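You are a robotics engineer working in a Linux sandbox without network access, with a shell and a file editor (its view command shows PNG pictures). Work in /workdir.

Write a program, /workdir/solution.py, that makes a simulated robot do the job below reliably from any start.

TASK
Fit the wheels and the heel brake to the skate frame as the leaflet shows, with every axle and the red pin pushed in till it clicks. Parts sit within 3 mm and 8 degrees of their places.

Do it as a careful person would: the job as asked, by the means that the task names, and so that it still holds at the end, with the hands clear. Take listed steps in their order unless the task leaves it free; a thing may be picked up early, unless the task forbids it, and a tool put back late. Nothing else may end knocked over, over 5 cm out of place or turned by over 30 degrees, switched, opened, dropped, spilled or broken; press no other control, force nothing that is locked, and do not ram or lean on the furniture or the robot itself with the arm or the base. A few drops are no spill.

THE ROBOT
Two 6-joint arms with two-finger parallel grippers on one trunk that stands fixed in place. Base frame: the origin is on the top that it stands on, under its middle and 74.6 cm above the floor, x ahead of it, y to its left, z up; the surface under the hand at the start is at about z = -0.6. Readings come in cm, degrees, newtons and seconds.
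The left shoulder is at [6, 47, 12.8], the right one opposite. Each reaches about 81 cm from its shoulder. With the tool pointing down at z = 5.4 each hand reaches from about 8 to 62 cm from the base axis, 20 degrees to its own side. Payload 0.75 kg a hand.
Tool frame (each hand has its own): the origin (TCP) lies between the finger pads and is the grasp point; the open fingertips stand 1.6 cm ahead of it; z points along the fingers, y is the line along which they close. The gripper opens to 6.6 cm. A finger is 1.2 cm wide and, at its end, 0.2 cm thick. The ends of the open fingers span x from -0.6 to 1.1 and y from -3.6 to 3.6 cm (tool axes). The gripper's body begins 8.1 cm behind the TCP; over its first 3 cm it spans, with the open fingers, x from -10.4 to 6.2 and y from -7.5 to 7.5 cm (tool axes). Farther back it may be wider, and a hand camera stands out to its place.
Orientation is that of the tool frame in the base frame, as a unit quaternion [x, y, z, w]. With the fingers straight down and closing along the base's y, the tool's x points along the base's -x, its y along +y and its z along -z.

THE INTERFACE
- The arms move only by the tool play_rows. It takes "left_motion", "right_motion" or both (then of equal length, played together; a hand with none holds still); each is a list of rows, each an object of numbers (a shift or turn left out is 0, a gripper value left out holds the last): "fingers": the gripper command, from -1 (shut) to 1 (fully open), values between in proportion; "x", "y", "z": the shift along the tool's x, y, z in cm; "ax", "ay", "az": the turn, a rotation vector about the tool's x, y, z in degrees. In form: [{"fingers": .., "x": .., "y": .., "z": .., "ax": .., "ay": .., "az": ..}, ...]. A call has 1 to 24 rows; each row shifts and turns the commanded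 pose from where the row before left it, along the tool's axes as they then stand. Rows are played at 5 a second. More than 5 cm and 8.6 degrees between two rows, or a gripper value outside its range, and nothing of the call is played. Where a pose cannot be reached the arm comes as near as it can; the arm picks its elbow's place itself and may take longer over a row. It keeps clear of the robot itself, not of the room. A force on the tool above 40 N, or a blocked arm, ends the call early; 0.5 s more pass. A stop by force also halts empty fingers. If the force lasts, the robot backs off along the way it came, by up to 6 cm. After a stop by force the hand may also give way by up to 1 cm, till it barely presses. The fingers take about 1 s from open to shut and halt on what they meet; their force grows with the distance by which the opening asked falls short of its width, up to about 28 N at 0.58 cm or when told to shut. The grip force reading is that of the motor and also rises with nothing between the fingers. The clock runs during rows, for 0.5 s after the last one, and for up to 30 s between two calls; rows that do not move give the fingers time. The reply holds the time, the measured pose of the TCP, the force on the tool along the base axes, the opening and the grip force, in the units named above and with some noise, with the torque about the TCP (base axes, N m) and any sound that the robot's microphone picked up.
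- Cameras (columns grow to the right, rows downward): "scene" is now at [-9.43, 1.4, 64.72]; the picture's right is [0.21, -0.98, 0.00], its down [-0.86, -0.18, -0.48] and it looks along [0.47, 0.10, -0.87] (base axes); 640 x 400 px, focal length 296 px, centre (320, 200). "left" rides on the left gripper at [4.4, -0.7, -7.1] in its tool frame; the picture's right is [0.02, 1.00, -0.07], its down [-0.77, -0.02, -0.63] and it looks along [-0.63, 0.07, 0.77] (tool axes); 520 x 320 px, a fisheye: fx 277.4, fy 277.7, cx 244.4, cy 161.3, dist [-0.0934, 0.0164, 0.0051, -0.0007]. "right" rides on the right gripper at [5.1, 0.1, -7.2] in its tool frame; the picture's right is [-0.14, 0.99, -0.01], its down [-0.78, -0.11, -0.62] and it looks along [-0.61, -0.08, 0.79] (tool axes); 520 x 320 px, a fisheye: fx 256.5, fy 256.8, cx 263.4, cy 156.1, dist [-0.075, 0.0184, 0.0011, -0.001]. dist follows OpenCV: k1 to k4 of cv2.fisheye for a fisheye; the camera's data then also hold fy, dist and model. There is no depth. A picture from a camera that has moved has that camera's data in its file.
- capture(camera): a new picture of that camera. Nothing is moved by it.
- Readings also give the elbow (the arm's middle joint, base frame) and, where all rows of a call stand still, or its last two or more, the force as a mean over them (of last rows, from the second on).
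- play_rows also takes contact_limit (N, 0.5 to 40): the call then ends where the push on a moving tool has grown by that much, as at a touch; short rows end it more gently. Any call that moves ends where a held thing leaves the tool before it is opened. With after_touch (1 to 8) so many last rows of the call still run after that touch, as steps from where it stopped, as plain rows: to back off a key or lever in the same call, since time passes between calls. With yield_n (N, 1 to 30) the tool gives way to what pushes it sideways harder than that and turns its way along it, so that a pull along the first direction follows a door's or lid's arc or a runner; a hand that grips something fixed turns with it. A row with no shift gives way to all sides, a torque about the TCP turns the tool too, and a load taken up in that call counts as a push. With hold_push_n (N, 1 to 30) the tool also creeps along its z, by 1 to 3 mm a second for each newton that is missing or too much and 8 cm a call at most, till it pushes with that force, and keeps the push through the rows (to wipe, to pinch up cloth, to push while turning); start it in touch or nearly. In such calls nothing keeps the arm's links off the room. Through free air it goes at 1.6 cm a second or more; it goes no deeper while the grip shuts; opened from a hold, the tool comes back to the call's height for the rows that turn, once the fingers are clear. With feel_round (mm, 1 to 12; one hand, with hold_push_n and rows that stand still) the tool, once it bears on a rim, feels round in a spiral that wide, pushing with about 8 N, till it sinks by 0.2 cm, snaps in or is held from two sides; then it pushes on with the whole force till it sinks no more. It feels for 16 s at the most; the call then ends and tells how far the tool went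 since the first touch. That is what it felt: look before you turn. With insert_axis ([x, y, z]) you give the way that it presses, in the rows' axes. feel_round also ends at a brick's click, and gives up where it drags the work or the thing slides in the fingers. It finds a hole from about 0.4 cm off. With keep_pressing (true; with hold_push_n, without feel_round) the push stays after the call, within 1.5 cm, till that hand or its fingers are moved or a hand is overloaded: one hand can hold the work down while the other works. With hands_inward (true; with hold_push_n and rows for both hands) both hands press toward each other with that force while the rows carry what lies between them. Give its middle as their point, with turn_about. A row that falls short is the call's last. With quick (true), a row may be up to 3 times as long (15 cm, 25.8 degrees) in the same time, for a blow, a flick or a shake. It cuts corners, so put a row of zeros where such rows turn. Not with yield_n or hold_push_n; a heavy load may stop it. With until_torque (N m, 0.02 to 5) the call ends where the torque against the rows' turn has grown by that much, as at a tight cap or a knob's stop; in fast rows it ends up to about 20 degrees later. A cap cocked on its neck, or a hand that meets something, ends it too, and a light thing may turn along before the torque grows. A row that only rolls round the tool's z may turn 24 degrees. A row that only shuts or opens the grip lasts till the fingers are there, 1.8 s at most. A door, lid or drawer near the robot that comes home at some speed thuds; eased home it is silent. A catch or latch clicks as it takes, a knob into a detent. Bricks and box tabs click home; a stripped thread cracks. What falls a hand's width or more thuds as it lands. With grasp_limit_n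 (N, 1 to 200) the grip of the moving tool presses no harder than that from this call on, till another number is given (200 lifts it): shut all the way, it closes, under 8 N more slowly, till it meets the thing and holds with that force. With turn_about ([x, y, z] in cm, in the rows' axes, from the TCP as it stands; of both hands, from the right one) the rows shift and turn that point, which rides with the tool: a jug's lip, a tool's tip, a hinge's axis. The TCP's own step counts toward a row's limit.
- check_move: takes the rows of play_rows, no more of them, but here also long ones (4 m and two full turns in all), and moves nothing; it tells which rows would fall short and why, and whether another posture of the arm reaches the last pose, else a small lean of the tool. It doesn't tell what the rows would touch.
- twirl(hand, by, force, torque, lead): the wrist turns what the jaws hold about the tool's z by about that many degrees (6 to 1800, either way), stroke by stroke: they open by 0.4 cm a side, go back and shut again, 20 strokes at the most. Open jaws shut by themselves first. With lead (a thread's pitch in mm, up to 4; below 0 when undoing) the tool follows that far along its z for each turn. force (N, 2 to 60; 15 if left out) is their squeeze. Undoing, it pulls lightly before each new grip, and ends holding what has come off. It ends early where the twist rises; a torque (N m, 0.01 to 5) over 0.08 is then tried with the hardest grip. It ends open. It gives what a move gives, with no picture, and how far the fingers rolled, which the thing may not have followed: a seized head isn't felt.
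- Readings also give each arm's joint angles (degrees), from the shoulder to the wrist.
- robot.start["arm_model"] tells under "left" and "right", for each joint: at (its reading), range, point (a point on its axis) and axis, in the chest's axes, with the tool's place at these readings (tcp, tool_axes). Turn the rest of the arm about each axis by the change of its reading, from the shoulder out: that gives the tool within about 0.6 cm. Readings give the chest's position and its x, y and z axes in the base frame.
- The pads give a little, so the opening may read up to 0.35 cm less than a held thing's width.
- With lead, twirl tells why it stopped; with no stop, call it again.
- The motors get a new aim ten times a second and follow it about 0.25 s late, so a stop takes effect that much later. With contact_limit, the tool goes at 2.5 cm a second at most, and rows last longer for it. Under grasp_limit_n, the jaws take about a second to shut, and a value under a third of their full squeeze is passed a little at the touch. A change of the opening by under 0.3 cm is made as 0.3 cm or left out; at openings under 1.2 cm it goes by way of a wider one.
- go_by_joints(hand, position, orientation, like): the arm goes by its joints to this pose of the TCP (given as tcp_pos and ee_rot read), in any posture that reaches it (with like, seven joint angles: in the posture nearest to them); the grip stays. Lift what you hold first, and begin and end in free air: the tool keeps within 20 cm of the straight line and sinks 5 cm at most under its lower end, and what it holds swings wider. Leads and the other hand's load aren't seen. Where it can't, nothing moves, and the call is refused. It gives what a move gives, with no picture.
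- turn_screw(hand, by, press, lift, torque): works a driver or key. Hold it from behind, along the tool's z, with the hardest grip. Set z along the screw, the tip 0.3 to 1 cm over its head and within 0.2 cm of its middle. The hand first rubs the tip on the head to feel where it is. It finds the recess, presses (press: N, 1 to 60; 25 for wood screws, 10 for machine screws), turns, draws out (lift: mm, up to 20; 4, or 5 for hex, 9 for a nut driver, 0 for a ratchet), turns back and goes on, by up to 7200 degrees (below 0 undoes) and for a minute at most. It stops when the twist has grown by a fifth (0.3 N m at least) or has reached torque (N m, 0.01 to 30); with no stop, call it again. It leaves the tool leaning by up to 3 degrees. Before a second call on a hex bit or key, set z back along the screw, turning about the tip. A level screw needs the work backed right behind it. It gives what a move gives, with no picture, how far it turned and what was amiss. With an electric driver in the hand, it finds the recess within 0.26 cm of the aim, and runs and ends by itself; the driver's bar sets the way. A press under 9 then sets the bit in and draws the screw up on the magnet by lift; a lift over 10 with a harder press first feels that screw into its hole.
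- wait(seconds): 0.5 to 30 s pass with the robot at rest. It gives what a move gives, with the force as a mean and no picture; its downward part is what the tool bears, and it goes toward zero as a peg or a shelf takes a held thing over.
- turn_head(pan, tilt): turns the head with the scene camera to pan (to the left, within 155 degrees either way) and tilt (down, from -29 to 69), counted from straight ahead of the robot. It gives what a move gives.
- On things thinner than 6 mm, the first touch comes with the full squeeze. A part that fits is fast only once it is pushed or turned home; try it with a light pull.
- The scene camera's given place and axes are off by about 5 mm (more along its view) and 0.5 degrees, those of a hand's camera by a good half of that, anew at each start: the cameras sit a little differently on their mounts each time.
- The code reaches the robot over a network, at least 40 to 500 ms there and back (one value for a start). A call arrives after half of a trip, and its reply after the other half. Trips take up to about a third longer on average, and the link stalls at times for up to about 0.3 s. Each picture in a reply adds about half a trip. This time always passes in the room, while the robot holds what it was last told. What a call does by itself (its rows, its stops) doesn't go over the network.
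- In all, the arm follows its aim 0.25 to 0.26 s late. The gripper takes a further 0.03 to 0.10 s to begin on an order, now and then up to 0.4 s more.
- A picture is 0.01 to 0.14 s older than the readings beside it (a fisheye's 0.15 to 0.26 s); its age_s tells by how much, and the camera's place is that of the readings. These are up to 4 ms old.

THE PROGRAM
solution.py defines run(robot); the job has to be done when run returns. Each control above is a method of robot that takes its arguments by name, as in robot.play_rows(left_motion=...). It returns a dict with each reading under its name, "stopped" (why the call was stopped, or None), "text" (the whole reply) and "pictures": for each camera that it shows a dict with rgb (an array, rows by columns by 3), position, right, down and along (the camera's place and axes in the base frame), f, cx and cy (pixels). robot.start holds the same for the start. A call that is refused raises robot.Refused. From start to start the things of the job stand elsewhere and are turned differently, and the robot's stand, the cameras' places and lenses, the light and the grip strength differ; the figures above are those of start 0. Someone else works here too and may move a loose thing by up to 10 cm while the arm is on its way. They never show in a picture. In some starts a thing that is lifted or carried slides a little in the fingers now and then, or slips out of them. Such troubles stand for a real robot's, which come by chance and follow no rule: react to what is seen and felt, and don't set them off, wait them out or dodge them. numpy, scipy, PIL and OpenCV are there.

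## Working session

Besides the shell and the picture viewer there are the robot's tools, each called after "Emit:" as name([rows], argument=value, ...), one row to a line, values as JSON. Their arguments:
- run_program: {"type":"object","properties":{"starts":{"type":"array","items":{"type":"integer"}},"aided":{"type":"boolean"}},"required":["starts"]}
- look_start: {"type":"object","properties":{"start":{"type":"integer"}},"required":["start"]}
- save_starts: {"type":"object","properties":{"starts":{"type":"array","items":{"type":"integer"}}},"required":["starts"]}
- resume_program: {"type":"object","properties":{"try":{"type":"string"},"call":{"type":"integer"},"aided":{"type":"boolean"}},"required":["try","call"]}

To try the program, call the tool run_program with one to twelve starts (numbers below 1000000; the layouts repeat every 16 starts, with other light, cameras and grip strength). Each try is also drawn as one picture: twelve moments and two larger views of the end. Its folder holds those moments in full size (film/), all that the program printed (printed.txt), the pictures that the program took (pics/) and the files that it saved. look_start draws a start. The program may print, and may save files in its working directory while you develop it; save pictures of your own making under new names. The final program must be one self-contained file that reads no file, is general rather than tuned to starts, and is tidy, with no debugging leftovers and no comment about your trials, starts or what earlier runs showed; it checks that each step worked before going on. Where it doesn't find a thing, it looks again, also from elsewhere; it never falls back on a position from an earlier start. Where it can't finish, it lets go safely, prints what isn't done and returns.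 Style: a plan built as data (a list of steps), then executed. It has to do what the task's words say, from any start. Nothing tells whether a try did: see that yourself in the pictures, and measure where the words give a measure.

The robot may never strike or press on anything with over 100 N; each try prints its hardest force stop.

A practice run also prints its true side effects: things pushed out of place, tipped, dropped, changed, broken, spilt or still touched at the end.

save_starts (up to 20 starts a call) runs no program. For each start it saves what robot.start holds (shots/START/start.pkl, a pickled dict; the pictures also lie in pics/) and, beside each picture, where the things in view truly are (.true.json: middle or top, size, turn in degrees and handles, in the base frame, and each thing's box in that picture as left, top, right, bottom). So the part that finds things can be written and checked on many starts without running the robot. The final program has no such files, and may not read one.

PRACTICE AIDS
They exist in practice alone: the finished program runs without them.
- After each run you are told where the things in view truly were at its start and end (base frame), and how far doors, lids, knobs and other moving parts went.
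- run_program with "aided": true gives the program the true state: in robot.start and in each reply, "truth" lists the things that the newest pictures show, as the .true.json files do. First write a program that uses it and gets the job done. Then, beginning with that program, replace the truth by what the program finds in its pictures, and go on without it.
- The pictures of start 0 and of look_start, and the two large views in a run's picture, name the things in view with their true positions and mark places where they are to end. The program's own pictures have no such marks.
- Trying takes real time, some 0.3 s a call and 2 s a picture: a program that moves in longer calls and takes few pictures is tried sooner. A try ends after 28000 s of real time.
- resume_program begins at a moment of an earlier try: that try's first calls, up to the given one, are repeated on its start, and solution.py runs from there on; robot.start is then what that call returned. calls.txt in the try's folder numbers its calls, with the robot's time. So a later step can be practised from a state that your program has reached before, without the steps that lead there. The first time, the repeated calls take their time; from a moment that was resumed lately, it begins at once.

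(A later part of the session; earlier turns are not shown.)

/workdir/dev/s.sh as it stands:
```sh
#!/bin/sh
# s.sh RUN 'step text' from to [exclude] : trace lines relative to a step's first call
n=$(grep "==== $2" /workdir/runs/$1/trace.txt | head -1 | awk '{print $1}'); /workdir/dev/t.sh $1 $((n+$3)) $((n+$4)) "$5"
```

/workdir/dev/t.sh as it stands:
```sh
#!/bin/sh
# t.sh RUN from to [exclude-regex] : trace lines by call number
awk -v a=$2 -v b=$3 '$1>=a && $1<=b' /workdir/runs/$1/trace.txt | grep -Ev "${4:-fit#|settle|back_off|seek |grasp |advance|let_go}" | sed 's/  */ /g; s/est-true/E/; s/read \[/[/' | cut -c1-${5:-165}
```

Emit:
run_program(starts=[108,109,110,111,112,113,114,115,204,209,222,235], aided=false)

```text
start 108: the program ran to its end; ended at 1220 s after 652 calls; force stops 0; side effects: none; picture: runs/039_start108/film.png
truly, at the start (base frame, cm): white wheel middle [31.1, 27.8, 3.4], turned -46.0 degrees; orange wheel middle [26.3, 23.0, 3.6], turned -46.0 degrees; orange wheel middle [24.7, 34.3, 3.6], turned -46.0 degrees; white wheel middle [19.8, 29.6, 3.4], turned -46.0 degrees; brake holder middle [33.0, -30.6, 1.1], turned -108.0 degrees; brake pad middle [47.3, -25.2, 1.1], turned -43.0 degrees; gold axle middle [17.4, -25.7, 1.2], turned -73.0 degrees; gold axle middle [18.6, -29.5, 1.2], turned -73.0 degrees; gold axle middle [19.8, -33.3, 1.2], turned -73.0 degrees; black axle middle [21.3, -37.0, 1.2], turned -73.0 degrees; red pin middle [22.5, -40.9, 1.1], turned -73.0 degrees; axle rest middle [19.6, -33.4, 0.3], turned -73.0 degrees; wheel rack middle [25.6, 28.5, 0.5], turned -46.0 degrees; skate leaflet middle [62.1, -2.5, 12.5], turned -88.0 degrees
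truly, at the end (base frame, cm): white wheel middle [34.5, 9.8, 5.8], turned -82.0 degrees; orange wheel middle [36.7, -5.6, 5.8], turned -82.0 degrees; orange wheel middle [35.6, 2.1, 5.8], turned -82.0 degrees; white wheel middle [37.8, -13.3, 5.8], turned -82.0 degrees; brake holder middle [38.3, -17.2, 5.7], turned -81.0 degrees; brake pad middle [38.7, -19.9, 7.3], turned -81.0 degrees; gold axle middle [33.7, 9.7, 5.8], turned -82.0 degrees; gold axle middle [34.8, 2.0, 5.8], turned -82.0 degrees; gold axle middle [35.9, -5.7, 5.8], turned -82.0 degrees; black axle middle [37.0, -13.4, 5.8], turned -82.0 degrees; red pin middle [38.0, -20.0, 6.5], turned -81.0 degrees; axle rest middle [19.6, -33.8, 0.3], turned -73.0 degrees; wheel rack middle [25.5, 28.6, 0.5], turned -46.0 degrees
Done: white wheel into place 4
Done: orange wheel into place 3
orange wheel into place 2: stopped in row 9 (left hand): the held thing left the tool; the commanded pose is now the measured one; trying again
Done: orange wheel into place 2
Done: white wheel into place 1
Done: gold axle through wheel 1
Done: gold axle through wheel 2
Done: gold axle through wheel 3
Done: brake holder onto the heel
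Done: black axle through the holder and wheel 4
Done: brake pad into the holder
Done: red pin through the holder and the pad

start 109: the program ran to its end; ended at 1171 s after 650 calls; force stops 0; side effects: none; picture: runs/039_start109/film.png
truly, at the start (base frame, cm): white wheel middle [29.6, 25.3, 3.2], turned 71.0 degrees; orange wheel middle [23.1, 27.4, 3.4], turned 71.0 degrees; orange wheel middle [32.6, 33.9, 3.4], turned 71.0 degrees; white wheel middle [26.2, 36.2, 3.2], turned 71.0 degrees; brake holder middle [39.5, -20.9, 0.9], turned -90.0 degrees; brake pad middle [46.8, -27.6, 0.9], turned -104.0 degrees; gold axle middle [22.0, -10.3, 1.0], turned -69.0 degrees; gold axle middle [23.4, -14.0, 1.0], turned -69.0 degrees; gold axle middle [26.6, -21.4, 1.0], turned -69.0 degrees; black axle middle [24.8, -17.8, 1.0], turned -69.0 degrees; red pin middle [28.0, -25.1, 0.9], turned -69.0 degrees; axle rest middle [24.6, -17.9, 0.1], turned -69.0 degrees; skate leaflet middle [55.1, -0.9, 12.3], turned -95.0 degrees; wheel rack middle [27.9, 30.8, 0.3], turned -109.0 degrees
truly, at the end (base frame, cm): white wheel middle [35.9, -2.3, 5.6], turned 86.0 degrees; orange wheel middle [36.5, 5.5, 5.6], turned 86.0 degrees; orange wheel middle [37.1, 13.3, 5.6], turned 86.0 degrees; white wheel middle [37.7, 21.0, 5.6], turned 85.0 degrees; brake holder middle [35.6, -6.1, 5.5], turned -94.0 degrees; brake pad middle [35.5, -8.9, 7.1], turned 86.0 degrees; gold axle middle [37.0, 21.1, 5.6], turned -94.0 degrees; gold axle middle [36.4, 13.3, 5.6], turned -94.0 degrees; gold axle middle [35.8, 5.6, 5.6], turned -94.0 degrees; black axle middle [35.2, -2.2, 5.6], turned -94.0 degrees; red pin middle [34.8, -8.8, 6.3], turned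 -93.0 degrees; wheel rack middle [27.6, 30.9, 0.3], turned -109.0 degrees; axle rest middle [24.7, -18.3, 0.1], turned -70.0 degrees
Done: white wheel into place 4
Done: orange wheel into place 3
Done: orange wheel into place 2
Done: white wheel into place 1
Done: gold axle through wheel 1
Done: gold axle through wheel 2
Done: gold axle through wheel 3
Done: brake holder onto the heel
Done: black axle through the holder and wheel 4
brake pad into the holder: the brake pad doesn't sit right; trying again
Done: brake pad into the holder
red pin through the holder and the pad: the red pin doesn't go in; trying again
Done: red pin through the holder and the pad

start 110: the program ran to its end; ended at 1006 s after 568 calls; force stops 0; side effects: none; picture: runs/039_start110/film.png
truly, at the start (base frame, cm): white wheel middle [42.4, 39.9, 4.1], turned 120.0 degrees; orange wheel middle [36.5, 36.4, 4.3], turned 120.0 degrees; orange wheel middle [37.7, 47.9, 4.3], turned -59.0 degrees; white wheel middle [31.9, 44.4, 4.1], turned 120.0 degrees; brake holder middle [32.5, -15.5, 1.8], turned -105.0 degrees; brake pad middle [25.8, -26.9, 1.8], turned -134.0 degrees; gold axle middle [10.2, -14.4, 1.9], turned -112.0 degrees; gold axle middle [8.7, -18.1, 1.9], turned -112.0 degrees; gold axle middle [7.2, -21.8, 1.9], turned -112.0 degrees; black axle middle [6.0, -25.7, 1.9], turned -112.0 degrees; red pin middle [4.5, -29.4, 1.8], turned -112.0 degrees; skate leaflet middle [57.3, -10.4, 13.2], turned -88.0 degrees; wheel rack middle [37.1, 42.2, 1.2], turned -60.0 degrees; axle rest middle [7.0, -21.8, 1.0], turned -112.0 degrees
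truly, at the end (base frame, cm): white wheel middle [27.1, -3.1, 6.5], turned 80.0 degrees; orange wheel middle [28.4, 4.5, 6.5], turned 80.0 degrees; orange wheel middle [29.7, 12.2, 6.5], turned -100.0 degrees; white wheel middle [31.1, 19.9, 6.5], turned 81.0 degrees; brake holder middle [26.4, -6.9, 6.4], turned -99.0 degrees; brake pad middle [26.0, -9.6, 8.0], turned -99.0 degrees; gold axle middle [30.3, 20.0, 6.5], turned -100.0 degrees; gold axle middle [29.0, 12.4, 6.5], turned -100.0 degrees; gold axle middle [27.7, 4.7, 6.5], turned -100.0 degrees; black axle middle [26.3, -3.0, 6.5], turned -100.0 degrees; red pin middle [25.2, -9.5, 7.2], turned -99.0 degrees; wheel rack middle [36.9, 42.1, 1.2], turned -59.0 degrees; axle rest middle [7.0, -22.0, 1.0], turned -112.0 degrees
Done: white wheel into place 4
Done: orange wheel into place 3
Done: orange wheel into place 2
Done: white wheel into place 1
Done: gold axle through wheel 1
Done: gold axle through wheel 2
Done: gold axle through wheel 3
Done: brake holder onto the heel
Done: black axle through the holder and wheel 4
Done: brake pad into the holder
Done: red pin through the holder and the pad

start 111: the program ran to its end; ended at 1810 s after 933 calls; force stops 0; side effects: none; picture: runs/039_start111/film.png
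truly, at the start (base frame, cm): white wheel middle [51.2, 27.7, 3.5], turned 74.0 degrees; orange wheel middle [44.6, 29.5, 3.8], turned 74.0 degrees; orange wheel middle [53.7, 36.5, 3.8], turned 74.0 degrees; white wheel middle [47.2, 38.4, 3.5], turned 74.0 degrees; brake holder middle [26.9, -16.9, 1.2], turned -123.0 degrees; brake pad middle [35.4, -29.5, 1.3], turned -54.0 degrees; gold axle middle [5.0, -10.4, 1.4], turned -62.0 degrees; gold axle middle [11.0, -20.9, 1.4], turned -62.0 degrees; gold axle middle [8.8, -17.5, 1.4], turned -62.0 degrees; black axle middle [6.9, -14.0, 1.4], turned -63.0 degrees; red pin middle [12.9, -24.4, 1.3], turned -62.0 degrees; wheel rack middle [49.2, 33.1, 0.7], turned -106.0 degrees; axle rest middle [8.6, -17.6, 0.4], turned -62.0 degrees; skate leaflet middle [64.2, -2.7, 12.6], turned -103.0 degrees
truly, at the end (base frame, cm): white wheel middle [31.8, 0.8, 6.0], turned 80.0 degrees; orange wheel middle [33.2, 8.5, 6.0], turned 80.0 degrees; orange wheel middle [34.6, 16.1, 6.0], turned -101.0 degrees; white wheel middle [36.0, 23.8, 6.0], turned -100.0 degrees; brake holder middle [31.0, -3.0, 5.8], turned -101.0 degrees; brake pad middle [30.4, -5.6, 7.5], turned -101.0 degrees; gold axle middle [32.4, 8.6, 6.0], turned -101.0 degrees; gold axle middle [35.3, 23.9, 6.0], turned -101.0 degrees; gold axle middle [33.9, 16.2, 6.0], turned -101.0 degrees; black axle middle [31.0, 0.9, 6.0], turned -101.0 degrees; red pin middle [22.2, -4.0, -0.1], turned -134.0 degrees; wheel rack middle [48.5, 33.2, 0.7], turned -106.0 degrees; axle rest middle [8.7, -17.8, 0.4], turned -62.0 degrees
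Done: white wheel into place 4
Done: orange wheel into place 3
Done: orange wheel into place 2
Done: white wheel into place 1
Done: gold axle through wheel 1
Done: gold axle through wheel 2
Done: gold axle through wheel 3
Done: brake holder onto the heel
Done: black axle through the holder and wheel 4
Done: brake pad into the holder
red pin through the holder and the pad: the red pin doesn't go in; trying again
red pin through the holder and the pad: the red pin doesn't go in; trying again
red pin through the holder and the pad: the red pin doesn't go in; trying again
red pin through the holder and the pad: the red pin is not in its place; trying again
red pin through the holder and the pad: the red pin doesn't go in; trying again
red pin through the holder and the pad: the red pin doesn't go in; trying again
red pin through the holder and the pad: the red pin doesn't go in; trying again
red pin through the holder and the pad: the red pin doesn't go in; trying again
Stopped: the red pin doesn't go in. Not done: red pin through the holder and the pad

start 112: the program ran to its end; ended at 1089 s after 544 calls; force stops 0; side effects: none; picture: runs/039_start112/film.png
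truly, at the start (base frame, cm): white wheel middle [38.5, 29.1, 3.6], turned 81.0 degrees; orange wheel middle [31.8, 30.2, 3.8], turned 81.0 degrees; orange wheel middle [40.0, 38.3, 3.8], turned -100.0 degrees; white wheel middle [33.3, 39.3, 3.6], turned 81.0 degrees; brake holder middle [31.6, -16.8, 1.2], turned -91.0 degrees; brake pad middle [42.0, -26.9, 1.3], turned -109.0 degrees; gold axle middle [22.4, -7.1, 1.4], turned -90.0 degrees; gold axle middle [22.4, -11.1, 1.4], turned -90.0 degrees; gold axle middle [22.4, -15.1, 1.4], turned -90.0 degrees; black axle middle [22.8, -19.1, 1.4], turned -90.0 degrees; red pin middle [22.8, -23.1, 1.3], turned -90.0 degrees; axle rest middle [22.2, -15.1, 0.4], turned -90.0 degrees; wheel rack middle [35.9, 34.3, 0.7], turned -99.0 degrees; skate leaflet middle [61.5, 5.3, 12.7], turned -75.0 degrees
truly, at the end (base frame, cm): white wheel middle [29.5, -2.0, 6.0], turned 99.0 degrees; orange wheel middle [28.2, 5.6, 6.0], turned 100.0 degrees; orange wheel middle [26.9, 13.3, 6.0], turned -81.0 degrees; white wheel middle [25.6, 21.1, 6.0], turned 99.0 degrees; brake holder middle [30.1, -5.9, 5.8], turned -80.0 degrees; brake pad middle [30.6, -8.5, 7.5], turned -80.0 degrees; gold axle middle [24.9, 20.9, 6.0], turned -81.0 degrees; gold axle middle [26.2, 13.2, 6.0], turned -81.0 degrees; gold axle middle [27.5, 5.5, 6.0], turned -81.0 degrees; black axle middle [28.7, -2.2, 6.0], turned -81.0 degrees; red pin middle [29.9, -8.7, 6.7], turned -79.0 degrees; wheel rack middle [35.8, 34.3, 0.7], turned -99.0 degrees; axle rest middle [22.1, -15.8, 0.4], turned -90.0 degrees
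Done: white wheel into place 4
Done: orange wheel into place 3
Done: orange wheel into place 2
Done: white wheel into place 1
Done: gold axle through wheel 1
Done: gold axle through wheel 2
Done: gold axle through wheel 3
Done: brake holder onto the heel
Done: black axle through the holder and wheel 4
Done: brake pad into the holder
Done: red pin through the holder and the pad

start 113: the program ran to its end; ended at 1017 s after 512 calls; force stops 0; side effects: none; picture: runs/039_start113/film.png
truly, at the start (base frame, cm): white wheel middle [34.8, 31.4, 3.3], turned 58.0 degrees; orange wheel middle [29.0, 35.0, 3.6], turned 58.0 degrees; orange wheel middle [39.7, 39.2, 3.6], turned -122.0 degrees; white wheel middle [33.9, 42.8, 3.3], turned 58.0 degrees; brake holder middle [36.0, -21.9, 1.0], turned -100.0 degrees; brake pad middle [47.1, -17.1, 1.1], turned -69.0 degrees; gold axle middle [24.4, -21.0, 1.2], turned -118.0 degrees; gold axle middle [22.5, -24.6, 1.2], turned -118.0 degrees; gold axle middle [20.6, -28.1, 1.2], turned -118.0 degrees; black axle middle [19.0, -31.8, 1.2], turned -118.0 degrees; red pin middle [17.2, -35.3, 1.1], turned -118.0 degrees; axle rest middle [20.4, -28.0, 0.2], turned -118.0 degrees; skate leaflet middle [60.2, 7.9, 12.4], turned -81.0 degrees; wheel rack middle [34.4, 37.1, 0.5], turned -122.0 degrees
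truly, at the end (base frame, cm): white wheel middle [37.7, 19.8, 5.8], turned -99.0 degrees; orange wheel middle [36.5, 12.0, 5.8], turned -98.0 degrees; orange wheel middle [35.4, 4.3, 5.8], turned 81.0 degrees; white wheel middle [34.2, -3.4, 5.8], turned -99.0 degrees; brake holder middle [33.6, -7.2, 5.6], turned -98.0 degrees; brake pad middle [33.2, -9.9, 7.3], turned -98.0 degrees; gold axle middle [37.0, 19.8, 5.8], turned -99.0 degrees; gold axle middle [35.8, 12.1, 5.8], turned -99.0 degrees; gold axle middle [34.6, 4.4, 5.8], turned -99.0 degrees; black axle middle [33.4, -3.3, 5.8], turned -99.0 degrees; red pin middle [32.5, -9.8, 6.4], turned -97.0 degrees; wheel rack middle [34.1, 37.3, 0.5], turned -122.0 degrees; axle rest middle [20.2, -28.4, 0.2], turned -118.0 degrees
Done: white wheel into place 4
Done: orange wheel into place 3
Done: orange wheel into place 2
Done: white wheel into place 1
Done: gold axle through wheel 1
Done: gold axle through wheel 2
Done: gold axle through wheel 3
Done: brake holder onto the heel
Done: black axle through the holder and wheel 4
Done: brake pad into the holder
Done: red pin through the holder and the pad

start 114: the program ran to its end; ended at 1033 s after 518 calls; force stops 0; side effects: none; picture: runs/039_start114/film.png
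truly, at the start (base frame, cm): white wheel middle [47.8, 18.5, 3.7], turned 58.0 degrees; orange wheel middle [42.2, 22.2, 3.9], turned -122.0 degrees; orange wheel middle [52.7, 26.2, 3.9], turned 58.0 degrees; white wheel middle [47.0, 29.9, 3.7], turned 58.0 degrees; brake holder middle [29.2, -24.9, 1.4], turned -138.0 degrees; brake pad middle [27.5, -36.7, 1.4], turned -106.0 degrees; gold axle middle [12.6, -7.9, 1.5], turned -108.0 degrees; gold axle middle [11.4, -11.7, 1.5], turned -108.0 degrees; gold axle middle [10.1, -15.5, 1.5], turned -108.0 degrees; black axle middle [9.2, -19.4, 1.5], turned -108.0 degrees; red pin middle [8.0, -23.2, 1.4], turned -108.0 degrees; skate leaflet middle [51.8, -11.7, 12.8], turned -114.0 degrees; axle rest middle [9.9, -15.4, 0.6], turned -108.0 degrees; wheel rack middle [47.4, 24.2, 0.8], turned -122.0 degrees
truly, at the end (base frame, cm): white wheel middle [34.1, 13.5, 6.1], turned 77.0 degrees; orange wheel middle [32.4, 5.9, 6.1], turned -103.0 degrees; orange wheel middle [30.6, -1.7, 6.1], turned -103.0 degrees; white wheel middle [28.9, -9.3, 6.1], turned -103.0 degrees; brake holder middle [28.0, -13.0, 6.0], turned -102.0 degrees; brake pad middle [27.4, -15.6, 7.6], turned -103.0 degrees; gold axle middle [33.4, 13.7, 6.1], turned -103.0 degrees; gold axle middle [31.6, 6.1, 6.1], turned -103.0 degrees; gold axle middle [29.9, -1.5, 6.1], turned -103.0 degrees; black axle middle [28.2, -9.1, 6.1], turned -103.0 degrees; red pin middle [26.8, -15.5, 6.8], turned -102.0 degrees; axle rest middle [9.8, -15.9, 0.6], turned -108.0 degrees; wheel rack middle [46.8, 24.5, 0.8], turned -123.0 degrees
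Done: white wheel into place 4
Done: orange wheel into place 3
Done: orange wheel into place 2
Done: white wheel into place 1
Done: gold axle through wheel 1
Done: gold axle through wheel 2
Done: gold axle through wheel 3
brake holder onto the heel: the brake holder is not where it was; trying again
Done: brake holder onto the heel
Done: black axle through the holder and wheel 4
Done: brake pad into the holder
Done: red pin through the holder and the pad

start 115: the program ran to its end; ended at 1895 s after 938 calls; force stops 0; side effects: none; picture: runs/039_start115/film.png
truly, at the start (base frame, cm): white wheel middle [26.7, 52.8, 4.2], turned 119.0 degrees; orange wheel middle [20.8, 49.4, 4.4], turned 119.0 degrees; orange wheel middle [22.3, 60.8, 4.4], turned 119.0 degrees; white wheel middle [16.3, 57.6, 4.2], turned 119.0 degrees; brake holder middle [35.8, -9.1, 1.8], turned -78.0 degrees; brake pad middle [46.9, -2.2, 1.9], turned -63.0 degrees; gold axle middle [19.8, -20.2, 2.0], turned -96.0 degrees; gold axle middle [20.6, -8.3, 2.0], turned -96.0 degrees; gold axle middle [19.8, -16.2, 2.0], turned -96.0 degrees; black axle middle [20.2, -12.2, 2.0], turned -96.0 degrees; red pin middle [19.4, -24.2, 1.9], turned -96.0 degrees; skate leaflet middle [44.1, 23.7, 13.3], turned -85.0 degrees; axle rest middle [19.6, -16.2, 1.0], turned -96.0 degrees; wheel rack middle [21.5, 55.2, 1.3], turned -61.0 degrees
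truly, at the end (base frame, cm): white wheel middle [30.2, 9.8, 6.6], turned 102.0 degrees; orange wheel middle [27.0, 25.1, 6.6], turned 102.0 degrees; orange wheel middle [28.6, 17.5, 6.6], turned -78.0 degrees; white wheel middle [25.4, 32.7, 6.6], turned -78.0 degrees; brake holder middle [43.1, -5.3, 2.3], turned 150.0 degrees; brake pad middle [35.8, -7.1, 1.5], turned 76.0 degrees; gold axle middle [27.9, 17.3, 6.6], turned -78.0 degrees; gold axle middle [24.7, 32.6, 6.6], turned -78.0 degrees; gold axle middle [26.3, 25.0, 6.6], turned -78.0 degrees; black axle middle [29.5, 9.7, 6.6], turned -78.0 degrees; red pin middle [19.4, -24.3, 1.9], turned -96.0 degrees; wheel rack middle [21.3, 55.1, 1.3], turned -61.0 degrees; skate leaflet middle [44.1, 23.7, 13.3], turned -85.0 degrees; axle rest middle [19.6, -16.3, 1.0], turned -96.0 degrees
Done: white wheel into place 4
Done: orange wheel into place 3
Done: orange wheel into place 2
Done: white wheel into place 1
Done: gold axle through wheel 1
Done: gold axle through wheel 2
Done: gold axle through wheel 3
Done: brake holder onto the heel
black axle through the holder and wheel 4: stopped in row 6 (right hand): the held thing left the tool; the commanded pose is now the measured one; trying again
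Done: black axle through the holder and wheel 4
brake pad into the holder: the brake pad is not in its place; trying again
brake pad into the holder: the brake pad is not in its place; trying again
brake pad into the holder: the brake pad is not in its place; trying again
brake pad into the holder: the brake pad is not in its place; trying again
brake pad into the holder: the brake pad is not where it was; trying again
brake pad into the holder: the brake pad is not in its place; trying again
brake pad into the holder: the brake pad is not in its place; trying again
brake pad into the holder: the brake pad is not in its place; trying again
Stopped: the brake pad is not in its place. Not done: brake pad into the holder; red pin through the holder and the pad

start 204: the program ran to its end; ended at 981 s after 560 calls; force stops 0; side effects: none; picture: runs/039_start204/film.png
truly, at the start (base frame, cm): white wheel middle [31.1, 27.8, 3.4], turned -46.0 degrees; orange wheel middle [26.3, 23.0, 3.6], turned -46.0 degrees; orange wheel middle [24.7, 34.3, 3.6], turned -46.0 degrees; white wheel middle [19.8, 29.6, 3.4], turned -46.0 degrees; brake holder middle [33.0, -30.5, 1.1], turned -108.0 degrees; brake pad middle [47.3, -25.2, 1.1], turned -43.0 degrees; gold axle middle [17.4, -25.7, 1.2], turned -73.0 degrees; gold axle middle [18.6, -29.5, 1.2], turned -73.0 degrees; gold axle middle [19.8, -33.3, 1.2], turned -73.0 degrees; black axle middle [21.3, -37.0, 1.2], turned -73.0 degrees; red pin middle [22.5, -40.9, 1.1], turned -73.0 degrees; axle rest middle [19.6, -33.4, 0.3], turned -73.0 degrees; wheel rack middle [25.6, 28.6, 0.5], turned -46.0 degrees; skate leaflet middle [62.1, -2.5, 12.5], turned -88.0 degrees
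truly, at the end (base frame, cm): white wheel middle [34.5, 9.8, 5.8], turned -82.0 degrees; orange wheel middle [36.7, -5.6, 5.8], turned -82.0 degrees; orange wheel middle [35.6, 2.1, 5.8], turned -82.0 degrees; white wheel middle [37.8, -13.3, 5.8], turned -82.0 degrees; brake holder middle [38.3, -17.2, 5.7], turned -81.0 degrees; brake pad middle [38.7, -19.9, 7.3], turned -81.0 degrees; gold axle middle [33.7, 9.7, 5.8], turned -82.0 degrees; gold axle middle [34.8, 2.0, 5.8], turned -82.0 degrees; gold axle middle [35.9, -5.7, 5.8], turned -82.0 degrees; black axle middle [37.0, -13.4, 5.8], turned -82.0 degrees; red pin middle [38.0, -20.0, 6.5], turned -81.0 degrees; axle rest middle [19.6, -33.5, 0.3], turned -73.0 degrees; wheel rack middle [25.5, 28.6, 0.5], turned -46.0 degrees
Done: white wheel into place 4
Done: orange wheel into place 3
Done: orange wheel into place 2
Done: white wheel into place 1
Done: gold axle through wheel 1
Done: gold axle through wheel 2
Done: gold axle through wheel 3
Done: brake holder onto the heel
Done: black axle through the holder and wheel 4
Done: brake pad into the holder
Done: red pin through the holder and the pad

start 209: the program ran to its end; ended at 919 s after 262 calls; force stops 0; side effects: sk wheel4 on the floor; picture: runs/039_start209/film.png
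truly, at the start (base frame, cm): white wheel middle [34.8, 31.4, 3.3], turned 58.0 degrees; orange wheel middle [29.0, 35.0, 3.6], turned 58.0 degrees; orange wheel middle [39.7, 39.2, 3.6], turned -122.0 degrees; white wheel middle [33.9, 42.8, 3.3], turned 58.0 degrees; brake holder middle [36.0, -21.9, 1.0], turned -100.0 degrees; brake pad middle [47.1, -17.1, 1.1], turned -69.0 degrees; gold axle middle [24.4, -21.0, 1.2], turned -118.0 degrees; gold axle middle [22.5, -24.6, 1.2], turned -118.0 degrees; gold axle middle [20.6, -28.1, 1.2], turned -118.0 degrees; black axle middle [19.0, -31.8, 1.2], turned -118.0 degrees; red pin middle [17.2, -35.3, 1.1], turned -118.0 degrees; axle rest middle [20.4, -28.0, 0.2], turned -118.0 degrees; skate leaflet middle [60.2, 7.9, 12.4], turned -81.0 degrees; wheel rack middle [34.4, 37.1, 0.5], turned -122.0 degrees
truly, at the end (base frame, cm): white wheel middle [34.8, 31.4, 3.3], turned 58.0 degrees; orange wheel middle [29.0, 35.0, 3.6], turned 58.0 degrees; orange wheel middle [39.5, 39.5, 3.6], turned -122.0 degrees; brake holder middle [36.0, -21.9, 1.0], turned -100.0 degrees; brake pad middle [47.1, -17.1, 1.1], turned -69.0 degrees; gold axle middle [24.4, -21.0, 1.2], turned -118.0 degrees; gold axle middle [22.5, -24.6, 1.2], turned -118.0 degrees; gold axle middle [20.6, -28.1, 1.2], turned -118.0 degrees; black axle middle [19.0, -31.8, 1.2], turned -118.0 degrees; red pin middle [17.2, -35.3, 1.1], turned -118.0 degrees; wheel rack middle [34.4, 37.2, 0.5], turned -122.0 degrees; axle rest middle [20.4, -28.0, 0.2], turned -118.0 degrees
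white wheel into place 4: stopped in row 12 (left hand): the held thing left the tool; the commanded pose is now the measured one; trying again
white wheel into place 4: the white wheel is not where it was; trying again
Stopped: can't find the white wheel. Not done: white wheel into place 4; orange wheel into place 3; orange wheel into place 2; white wheel into place 1; gold axle through wheel 1; gold axle through wheel 2; gold axle through wheel 3; brake holder onto the heel; black axle through the holder and wheel 4; brake pad into the holder; red pin through the holder and the pad

start 222: the program ran to its end; ended at 1013 s after 513 calls; force stops 0; side effects: none; picture: runs/039_start222/film.png
truly, at the start (base frame, cm): white wheel middle [42.4, 39.9, 4.1], turned 120.0 degrees; orange wheel middle [36.5, 36.4, 4.3], turned 120.0 degrees; orange wheel middle [37.7, 47.9, 4.3], turned -59.0 degrees; white wheel middle [31.9, 44.4, 4.1], turned 120.0 degrees; brake holder middle [32.5, -15.5, 1.8], turned -105.0 degrees; brake pad middle [25.8, -26.9, 1.8], turned -134.0 degrees; gold axle middle [10.2, -14.4, 1.9], turned -112.0 degrees; gold axle middle [8.7, -18.1, 1.9], turned -112.0 degrees; gold axle middle [7.2, -21.9, 1.9], turned -112.0 degrees; black axle middle [6.0, -25.7, 1.9], turned -112.0 degrees; red pin middle [4.5, -29.4, 1.8], turned -112.0 degrees; skate leaflet middle [57.3, -10.5, 13.2], turned -88.0 degrees; wheel rack middle [37.1, 42.2, 1.2], turned -60.0 degrees; axle rest middle [7.0, -21.8, 1.0], turned -112.0 degrees
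truly, at the end (base frame, cm): white wheel middle [27.1, -3.2, 6.5], turned 80.0 degrees; orange wheel middle [28.4, 4.5, 6.5], turned 80.0 degrees; orange wheel middle [29.7, 12.2, 6.5], turned -100.0 degrees; white wheel middle [31.0, 19.9, 6.5], turned 81.0 degrees; brake holder middle [26.4, -6.9, 6.4], turned -99.0 degrees; brake pad middle [26.0, -9.6, 8.0], turned -99.0 degrees; gold axle middle [30.3, 20.0, 6.5], turned -100.0 degrees; gold axle middle [29.0, 12.3, 6.5], turned -100.0 degrees; gold axle middle [27.7, 4.7, 6.5], turned -100.0 degrees; black axle middle [26.3, -3.0, 6.5], turned -100.0 degrees; red pin middle [25.3, -9.5, 7.2], turned -99.0 degrees; wheel rack middle [36.6, 42.0, 1.2], turned -60.0 degrees; axle rest middle [7.0, -21.9, 1.0], turned -112.0 degrees
Done: white wheel into place 4
Done: orange wheel into place 3
Done: orange wheel into place 2
Done: white wheel into place 1
Done: gold axle through wheel 1
Done: gold axle through wheel 2
Done: gold axle through wheel 3
Done: brake holder onto the heel
Done: black axle through the holder and wheel 4
Done: brake pad into the holder
Done: red pin through the holder and the pad

start 235: the program ran to its end; ended at 1074 s after 539 calls; force stops 0; side effects: none; picture: runs/039_start235/film.png
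truly, at the start (base frame, cm): white wheel middle [27.4, 44.0, 3.2], turned 101.0 degrees; orange wheel middle [20.7, 42.6, 3.4], turned 101.0 degrees; orange wheel middle [25.6, 53.0, 3.4], turned 101.0 degrees; white wheel middle [18.9, 51.7, 3.2], turned 101.0 degrees; brake holder middle [37.8, -21.2, 0.9], turned -113.0 degrees; brake pad middle [61.2, -12.5, 0.9], turned -109.0 degrees; gold axle middle [16.3, -3.0, 1.0], turned -47.0 degrees; gold axle middle [19.0, -5.9, 1.0], turned -47.0 degrees; gold axle middle [21.7, -8.9, 1.0], turned -47.0 degrees; black axle middle [24.7, -11.5, 1.0], turned -47.0 degrees; red pin middle [27.5, -14.4, 0.9], turned -47.0 degrees; axle rest middle [21.6, -9.0, 0.1], turned -47.0 degrees; skate leaflet middle [52.1, 12.9, 12.3], turned -91.0 degrees; wheel rack middle [23.1, 47.9, 0.3], turned -79.0 degrees
truly, at the end (base frame, cm): white wheel middle [33.8, 4.3, 5.6], turned 94.0 degrees; orange wheel middle [33.2, 12.0, 5.6], turned 95.0 degrees; orange wheel middle [32.6, 19.8, 5.6], turned -85.0 degrees; white wheel middle [32.1, 27.6, 5.6], turned -86.0 degrees; brake holder middle [34.1, 0.4, 5.4], turned -85.0 degrees; brake pad middle [34.4, -2.3, 7.1], turned -85.0 degrees; gold axle middle [31.3, 27.5, 5.6], turned -86.0 degrees; gold axle middle [31.9, 19.8, 5.6], turned -86.0 degrees; gold axle middle [32.5, 12.0, 5.6], turned -86.0 degrees; black axle middle [33.1, 4.2, 5.6], turned -86.0 degrees; red pin middle [33.6, -2.3, 6.3], turned -85.0 degrees; wheel rack middle [25.2, 48.5, 0.3], turned -75.0 degrees
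Done: white wheel into place 4
Done: orange wheel into place 3
Done: orange wheel into place 2
Done: white wheel into place 1
Done: gold axle through wheel 1
Done: gold axle through wheel 2
Done: gold axle through wheel 3
Done: brake holder onto the heel
Done: black axle through the holder and wheel 4
Done: brake pad into the holder
Done: red pin through the holder and the pad
```

```bash
cd /workdir; dev/s.sh 039_start115 'brake holder onto' 0 135 'fit#' | cut -c1-170
```

```text
 297 inspect: at 0.01 0.00 0.02 -0.00 0.52 0.34 
 297 carry_out ======== brake holder onto the heel t=542 cpu=58
 297 seek []
 298 travel: left q [ 12 -19 102 -1 96 1] at [25.9 51. 25.2]
 299 travel: right q [53 31 70 0 78 2] at [ 33.3 -10.8 13.2]
 300 sightings: #255 brake holder 1.95 1.88 at 36.85 -11.71 -0.27 up 0.00 0.00 1.00 
 301 travel: right q [ 71 10 86 -21 68 55] at [ 25.2 -10.6 21.5]
 302 sightings: #256 brake holder 1.89 1.82 at 36.74 -11.60 -0.16 up 0.00 0.00 1.00 
 302 agreed: 1.90 True 
 302 agreed: 1.84 True 
 302 agreed: 1.90 True 
 302 agreed: 1.84 True 
 302 seek: brake holder at 36.16 -8.98 1.72 up 0.00 0.00 1.00 
 302 choose: cost 3 right [ 36.7 -11.6 -0.1] tilt pick 20 place 20 width 4.6 to [32. 3.4 4.3] up [0. 0. 1.]
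 302 grasp []
 304 travel: right q [ 38 27 86 22 58 -75] at [ 37.3 -14.4 9.2]
 305 locate: brake holder 36.83 -11.72 -0.29 
 306 settle: miss 0.05 -0.16 -0.02 -0.07 0.42 -0.18
 307 locate: brake holder 36.79 -11.71 -0.28 
 309 settle: miss 0.04 -0.04 -0.04 0.28 -0.22 -0.36
 310 locate: brake holder 36.79 -11.76 -0.28 
 310 settle: miss 0.05 0.03 -0.05 0.25 -0.12 -0.21
 311 set_gap: 0.00 -> 4.52 (28 N)
 312 slide: miss -0.29 -0.07 -0.71 force 0 [-0.26, -0.45, -4.57]
 313 check: at 1.23 -15.98 -1.27 -0.45 0.96 0.90 | hand -0.02 0.00 -0.08 0.05 0.25 -0.12 gap 4.52 
 314 travel: right q [ 59 46 48 14 71 -46] at [32. 4.1 13.3]
 315 check: at 0.16 0.05 5.54 -0.29 -0.40 0.07 | hand -0.02 0.00 -0.07 0.03 0.25 -0.10 gap 4.52 
 316 settle: miss -0.04 0.02 -0.18 -0.48 -0.10 -0.06
 317 check: at -0.02 -0.03 2.55 -0.40 -0.16 -0.09 | hand -0.02 0.00 -0.07 0.15 0.26 -0.11 gap 4.52 
 317 enter []
 317 settle: miss -0.03 -0.01 -0.16 -0.36 -0.23 -0.09
 318 slide: miss -0.02 0.04 -0.09 force 0 [-1.99, -2.92, 0.82]
 319 check: at -0.04 0.07 1.63 0.06 0.17 -0.17 | hand -0.02 0.00 -0.07 0.13 0.25 -0.12 gap 4.52 
 319 advance [1.7]
 319 advance [0.6]
 320 slide: miss -0.01 -0.01 -0.08 force 0 [0.77, 3.07, 2.45]
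 321 check: at -0.03 0.05 0.57 0.26 0.05 -0.08 | hand -0.02 0.00 -0.08 0.20 0.18 -0.17 gap 4.52 
 321 advance [0]
 322 slide: miss 0.03 0.09 0.10 force 0 [0.67, 1.07, 2.76]
 323 check: at 0.03 0.13 0.14 0.40 -0.17 -0.37 | hand -0.02 -0.00 -0.07 0.31 0.28 -0.03 gap 4.52 
 323 let_go []
 325 slide: miss -0.17 -0.03 -1.00 force 0 [1.11, 2.24, -3.19]
 327 inspect: at 0.01 0.14 -0.04 0.15 -0.02 -0.31 
 327 carry_out ======== black axle through the holder and wheel 4 t=595 cpu=67
 327 choose: cost 7 right [ 19.3 -12.2 1.8] tilt pick 25 place 27 width 1.6 to [28.5 9.4 6.4] up [0. 0. 1.]
 327 grasp []
 329 !! stopped in row 6 (right hand): the held thing left the tool; the commanded pose is now the measured one
 329 TROUBLE stopped in row 6 (right hand): the held thing left the tool; the commanded pose is now the measured one
 329 back_off []
 331 slide: miss -0.09 0.04 -0.85 force 0 [-0.03, 0.14, -4.29]
 331 choose: cost 7 right [ 19.3 -12.2 1.8] tilt pick 25 place 27 width 1.6 to [28.5 9.4 6.4] up [0. 0. 1.]
 331 grasp []
 333 travel: right q [ 91 20 101 -28 65 109] at [ 14.1 -11.5 8.2]
 334 locate: black axle 19.15 -12.12 1.72 
 336 settle: miss -0.06 -0.18 -0.03 -0.31 0.16 0.17
 337 locate: black axle 19.13 -12.18 1.73 
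 339 settle: miss 0.03 -0.00 -0.07 0.24 0.14 -0.24
 340 locate: black axle 19.12 -12.17 1.78 
 344 settle: miss -0.06 0.11 0.04 0.19 0.08 -0.35
 345 set_gap: 0.00 -> 1.45 (28 N)
 346 slide: miss -0.04 -0.23 -0.23 force 0 [0.2, -0.74, -5.13]
 347 check: at -13.52 -19.41 -0.75 -10.42 1.84 -18.38 | hand -0.02 -0.01 0.09 0.11 -0.20 0.25 gap 1.45 
 348 travel: right q [ 82 45 63 -24 57 83] at [20.2 7.3 7.4]
 349 check: at -7.11 -0.19 -0.32 -0.33 0.58 0.03 | hand -0.03 -0.01 0.11 0.09 -0.20 0.21 gap 1.44 
 350 settle: miss -0.06 0.04 -0.09 -0.19 -0.01 0.16
 351 check: at -5.27 0.05 -0.09 -0.21 0.23 0.41 | hand -0.04 -0.01 0.13 0.03 -0.02 0.08 gap 1.44 
 351 enter []
 354 settle: miss 0.01 0.08 -0.03 -0.02 -0.33 -0.07
 355 slide: miss 0.05 -0.05 0.06 force 0 [-2.76, -10.65, -1.32]
 356 check: at -4.10 -0.05 0.05 -0.03 0.43 0.07 | hand -0.04 -0.01 0.13 0.00 0.08 0.02 gap 1.44 
 356 advance [4.14]
 356 advance [3.2399999999999998]
 357 slide: miss -0.73 0.12 -0.06 force 0 [-5.74, -15.73, 0.04]
 358 check: at -4.00 0.08 -0.07 -0.38 0.57 -0.09 | hand -0.04 -0.02 0.12 0.11 0.01 0.25 gap 1.45 
 359 slide: miss -0.72 0.09 -0.07 force 1 [-6.23, -9.81, 0.81]
 360 check: at -3.98 0.08 -0.09 -0.43 0.66 -0.03 | hand -0.04 -0.03 0.12 0.18 -0.08 0.40 gap 1.45 
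 361 slide: miss 0.29 -0.17 -0.02 force 3 [-3.01, -3.11, 0.39]
 362 check: at -2.94 -0.09 -0.06 0.15 1.13 1.50 | hand -0.02 -0.02 0.17 -0.48 1.01 -0.88 gap 1.45 
 362 advance [2.54]
 363 slide: miss -0.08 0.03 -0.09 force 0 [-1.5, -8.43, -1.17]
 364 check: at -2.64 0.01 -0.08 -0.21 0.43 -0.15 | hand -0.02 -0.02 0.16 -0.39 0.97 -0.68 gap 1.45 
 365 slide: miss -0.22 -0.01 -0.09 force 0 [-3.08, -10.14, -1.82]
 366 slide: miss 0.16 -0.09 0.04 force 2 [-4.58, -9.89, -2.35]
 367 slide: miss 0.13 -0.05 0.04 force 2 [-5.29, -11.67, -1.35]
 368 slide: miss 0.30 -0.07 -0.03 force 2 [-4.75, -9.04, -1.7]
 369 slide: miss 0.00 0.00 0.00 force 0 [-2.07, -9.37, -3.22]
 369 push: left 0.27 strength 12
 369 let_go []
 371 slide: miss 0.18 0.05 -0.36 force 0 [3.31, 12.03, -0.31]
 373 inspect: at -0.35 0.02 -0.15 -0.04 0.03 0.06 
 373 press_home []
 375 travel: right q [ 0 -19 102 2 96 -1] at [ 26.3 -46.3 25.1]
 377 travel: left q [ -79 31 89 34 66 -106] at [23.8 8.5 7.1]
 379 set_gap: 0.00 -> 0.00 (21 N)
 382 settle: miss 0.02 -0.02 -0.06 0.07 0.09 0.17
 383 slide: miss -0.06 -0.04 -0.00 force 0 [1.01, -7.54, -1.58]
 384 slide: miss -0.23 -0.05 -0.01 force 0 [-3.24, 5.44, 0.25]
 385 slide: miss -0.51 -0.09 -0.07 force 2 [-5.39, 1.33, -0.32]
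 386 slide: miss -0.25 0.01 0.03 force 5 [-3.88, -9.02, -1.48]
 387 slide: miss -0.23 0.08 -0.18 force 8 [-10.5, 0.98, 0.68]
 388 slide: miss -0.24 0.04 -0.10 force 10 [-11.57, -3.83, -3.18]
 389 slide: miss -0.26 -0.09 0.01 force 13 [-13.14, -5.37, -2.43]
 390 slide: miss -0.24 0.08 -0.20 force 15 [-15.29, -9.64, -1.16]
 391 slide: miss -0.24 0.18 -0.18 force 15 [-18.59, 2.51, -1.15]
 392 surge: +2 [-19.02, 2.77, -1.22]
 393 slide: miss -0.06 0.03 0.03 force 0 [-0.34, -2.42, -0.74]
 393 push: left 0.15 strength 15
 394 slide: miss 0.05 0.12 0.03 force 0 [-0.14, 3.05, 0.32]
 396 inspect: at -0.00 0.03 -0.05 0.00 0.54 -0.16 
 396 pinch_home []
 398 travel: left q [-59 20 86 2 62 19] at [29.2 10.3 13.5]
 400 settle: miss 0.07 0.04 0.13 0.04 0.02 0.18
 404 settle: miss 0.01 0.01 0.12 0.12 -0.12 0.06
 405 slide: miss 0.08 0.00 -0.06 force 0 [0.03, -0.97, 3.0]
 406 slide: miss -0.08 0.01 -0.06 force 0 [4.46, -6.07, -1.05]
 407 !! heard: snap
 407 set_gap: 0.00 -> 5.83 (28 N)
 409 slide: miss -0.17 0.07 -0.05 force 0 [0.53, 0.01, -4.21]
 410 inspect: at 0.03 -0.02 0.00 0.01 -0.15 0.16 
 410 carry_out ======== brake pad into the holder t=732 cpu=75
 410 seek []
 411 travel: left q [ 12 -19 102 -1 96 0] at [25.8 50.9 25.5]
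 412 travel: right q [ 45 38 65 1 57 -63] at [44.6 -8.1 11.2]
 413 sightings: #341 brake pad 1.36 1.29 1.18 1.15 at 47.48 -2.54 -0.17 up -0.00 0.00 1.00 
 414 travel: right q [50 22 70 -2 62 3] at [38.4 -8.9 21.5]
 415 sightings: #342 brake pad 1.33 1.32 1.21 1.18 at 47.49 -2.50 3.68 up 0.00 0.00 -1.00 
 415 agreed: 1.29 True 
 415 agreed: 1.33 True 
 415 agreed: 1.32 True 
 415 agreed: 1.30 True 
 415 agreed: 1.14 True 
 415 agreed: 1.12 True 
 416 travel: right q [ 44 53 34 1 83 -93] at [47.6 -6.7 12.6]
 417 sightings: #343 brake pad 1.80 1.78 1.42 1.39 at 47.50 -2.54 -0.15 up 0.00 -0.00 1.00 
 417 agreed: 1.55 True 
 417 agreed: 1.54 True 
 417 agreed: 1.26 True 
 417 agreed: 1.53 True 
 417 agreed: 1.54 True 
 417 agreed: 1.24 True 
 417 agreed: 1.21 True 
 417 seek: brake pad at 47.50 -2.56 1.78 up 0.00 -0.00 1.00 
 417 choose: cost 5 right [47.5 -2.6 -0.1] tilt pick 30 place 30 width 3.6 to [32. 3.6 5.9] up [0. 0. 1.]
 417 grasp []
 419 travel: right q [ 52 37 74 -16 42 30] at [43.2 -5. 9.5]
 420 locate: brake pad 47.46 -2.53 -0.19 
 422 settle: miss -0.01 -0.02 -0.07 -0.13 0.04 0.08
 423 locate: brake pad 47.46 -2.53 -0.21 
 428 settle: miss 0.00 -0.06 0.11 -0.19 0.09 0.16
 429 locate: brake pad 47.49 -2.55 -0.21 
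 430 settle: miss 0.02 -0.01 0.02 -0.13 -0.16 -0.03
 431 set_gap: 0.00 -> 3.37 (28 N)
 432 slide: miss -0.31 -0.18 -1.39 force 0 [-0.35, 0.07, -5.01]
```

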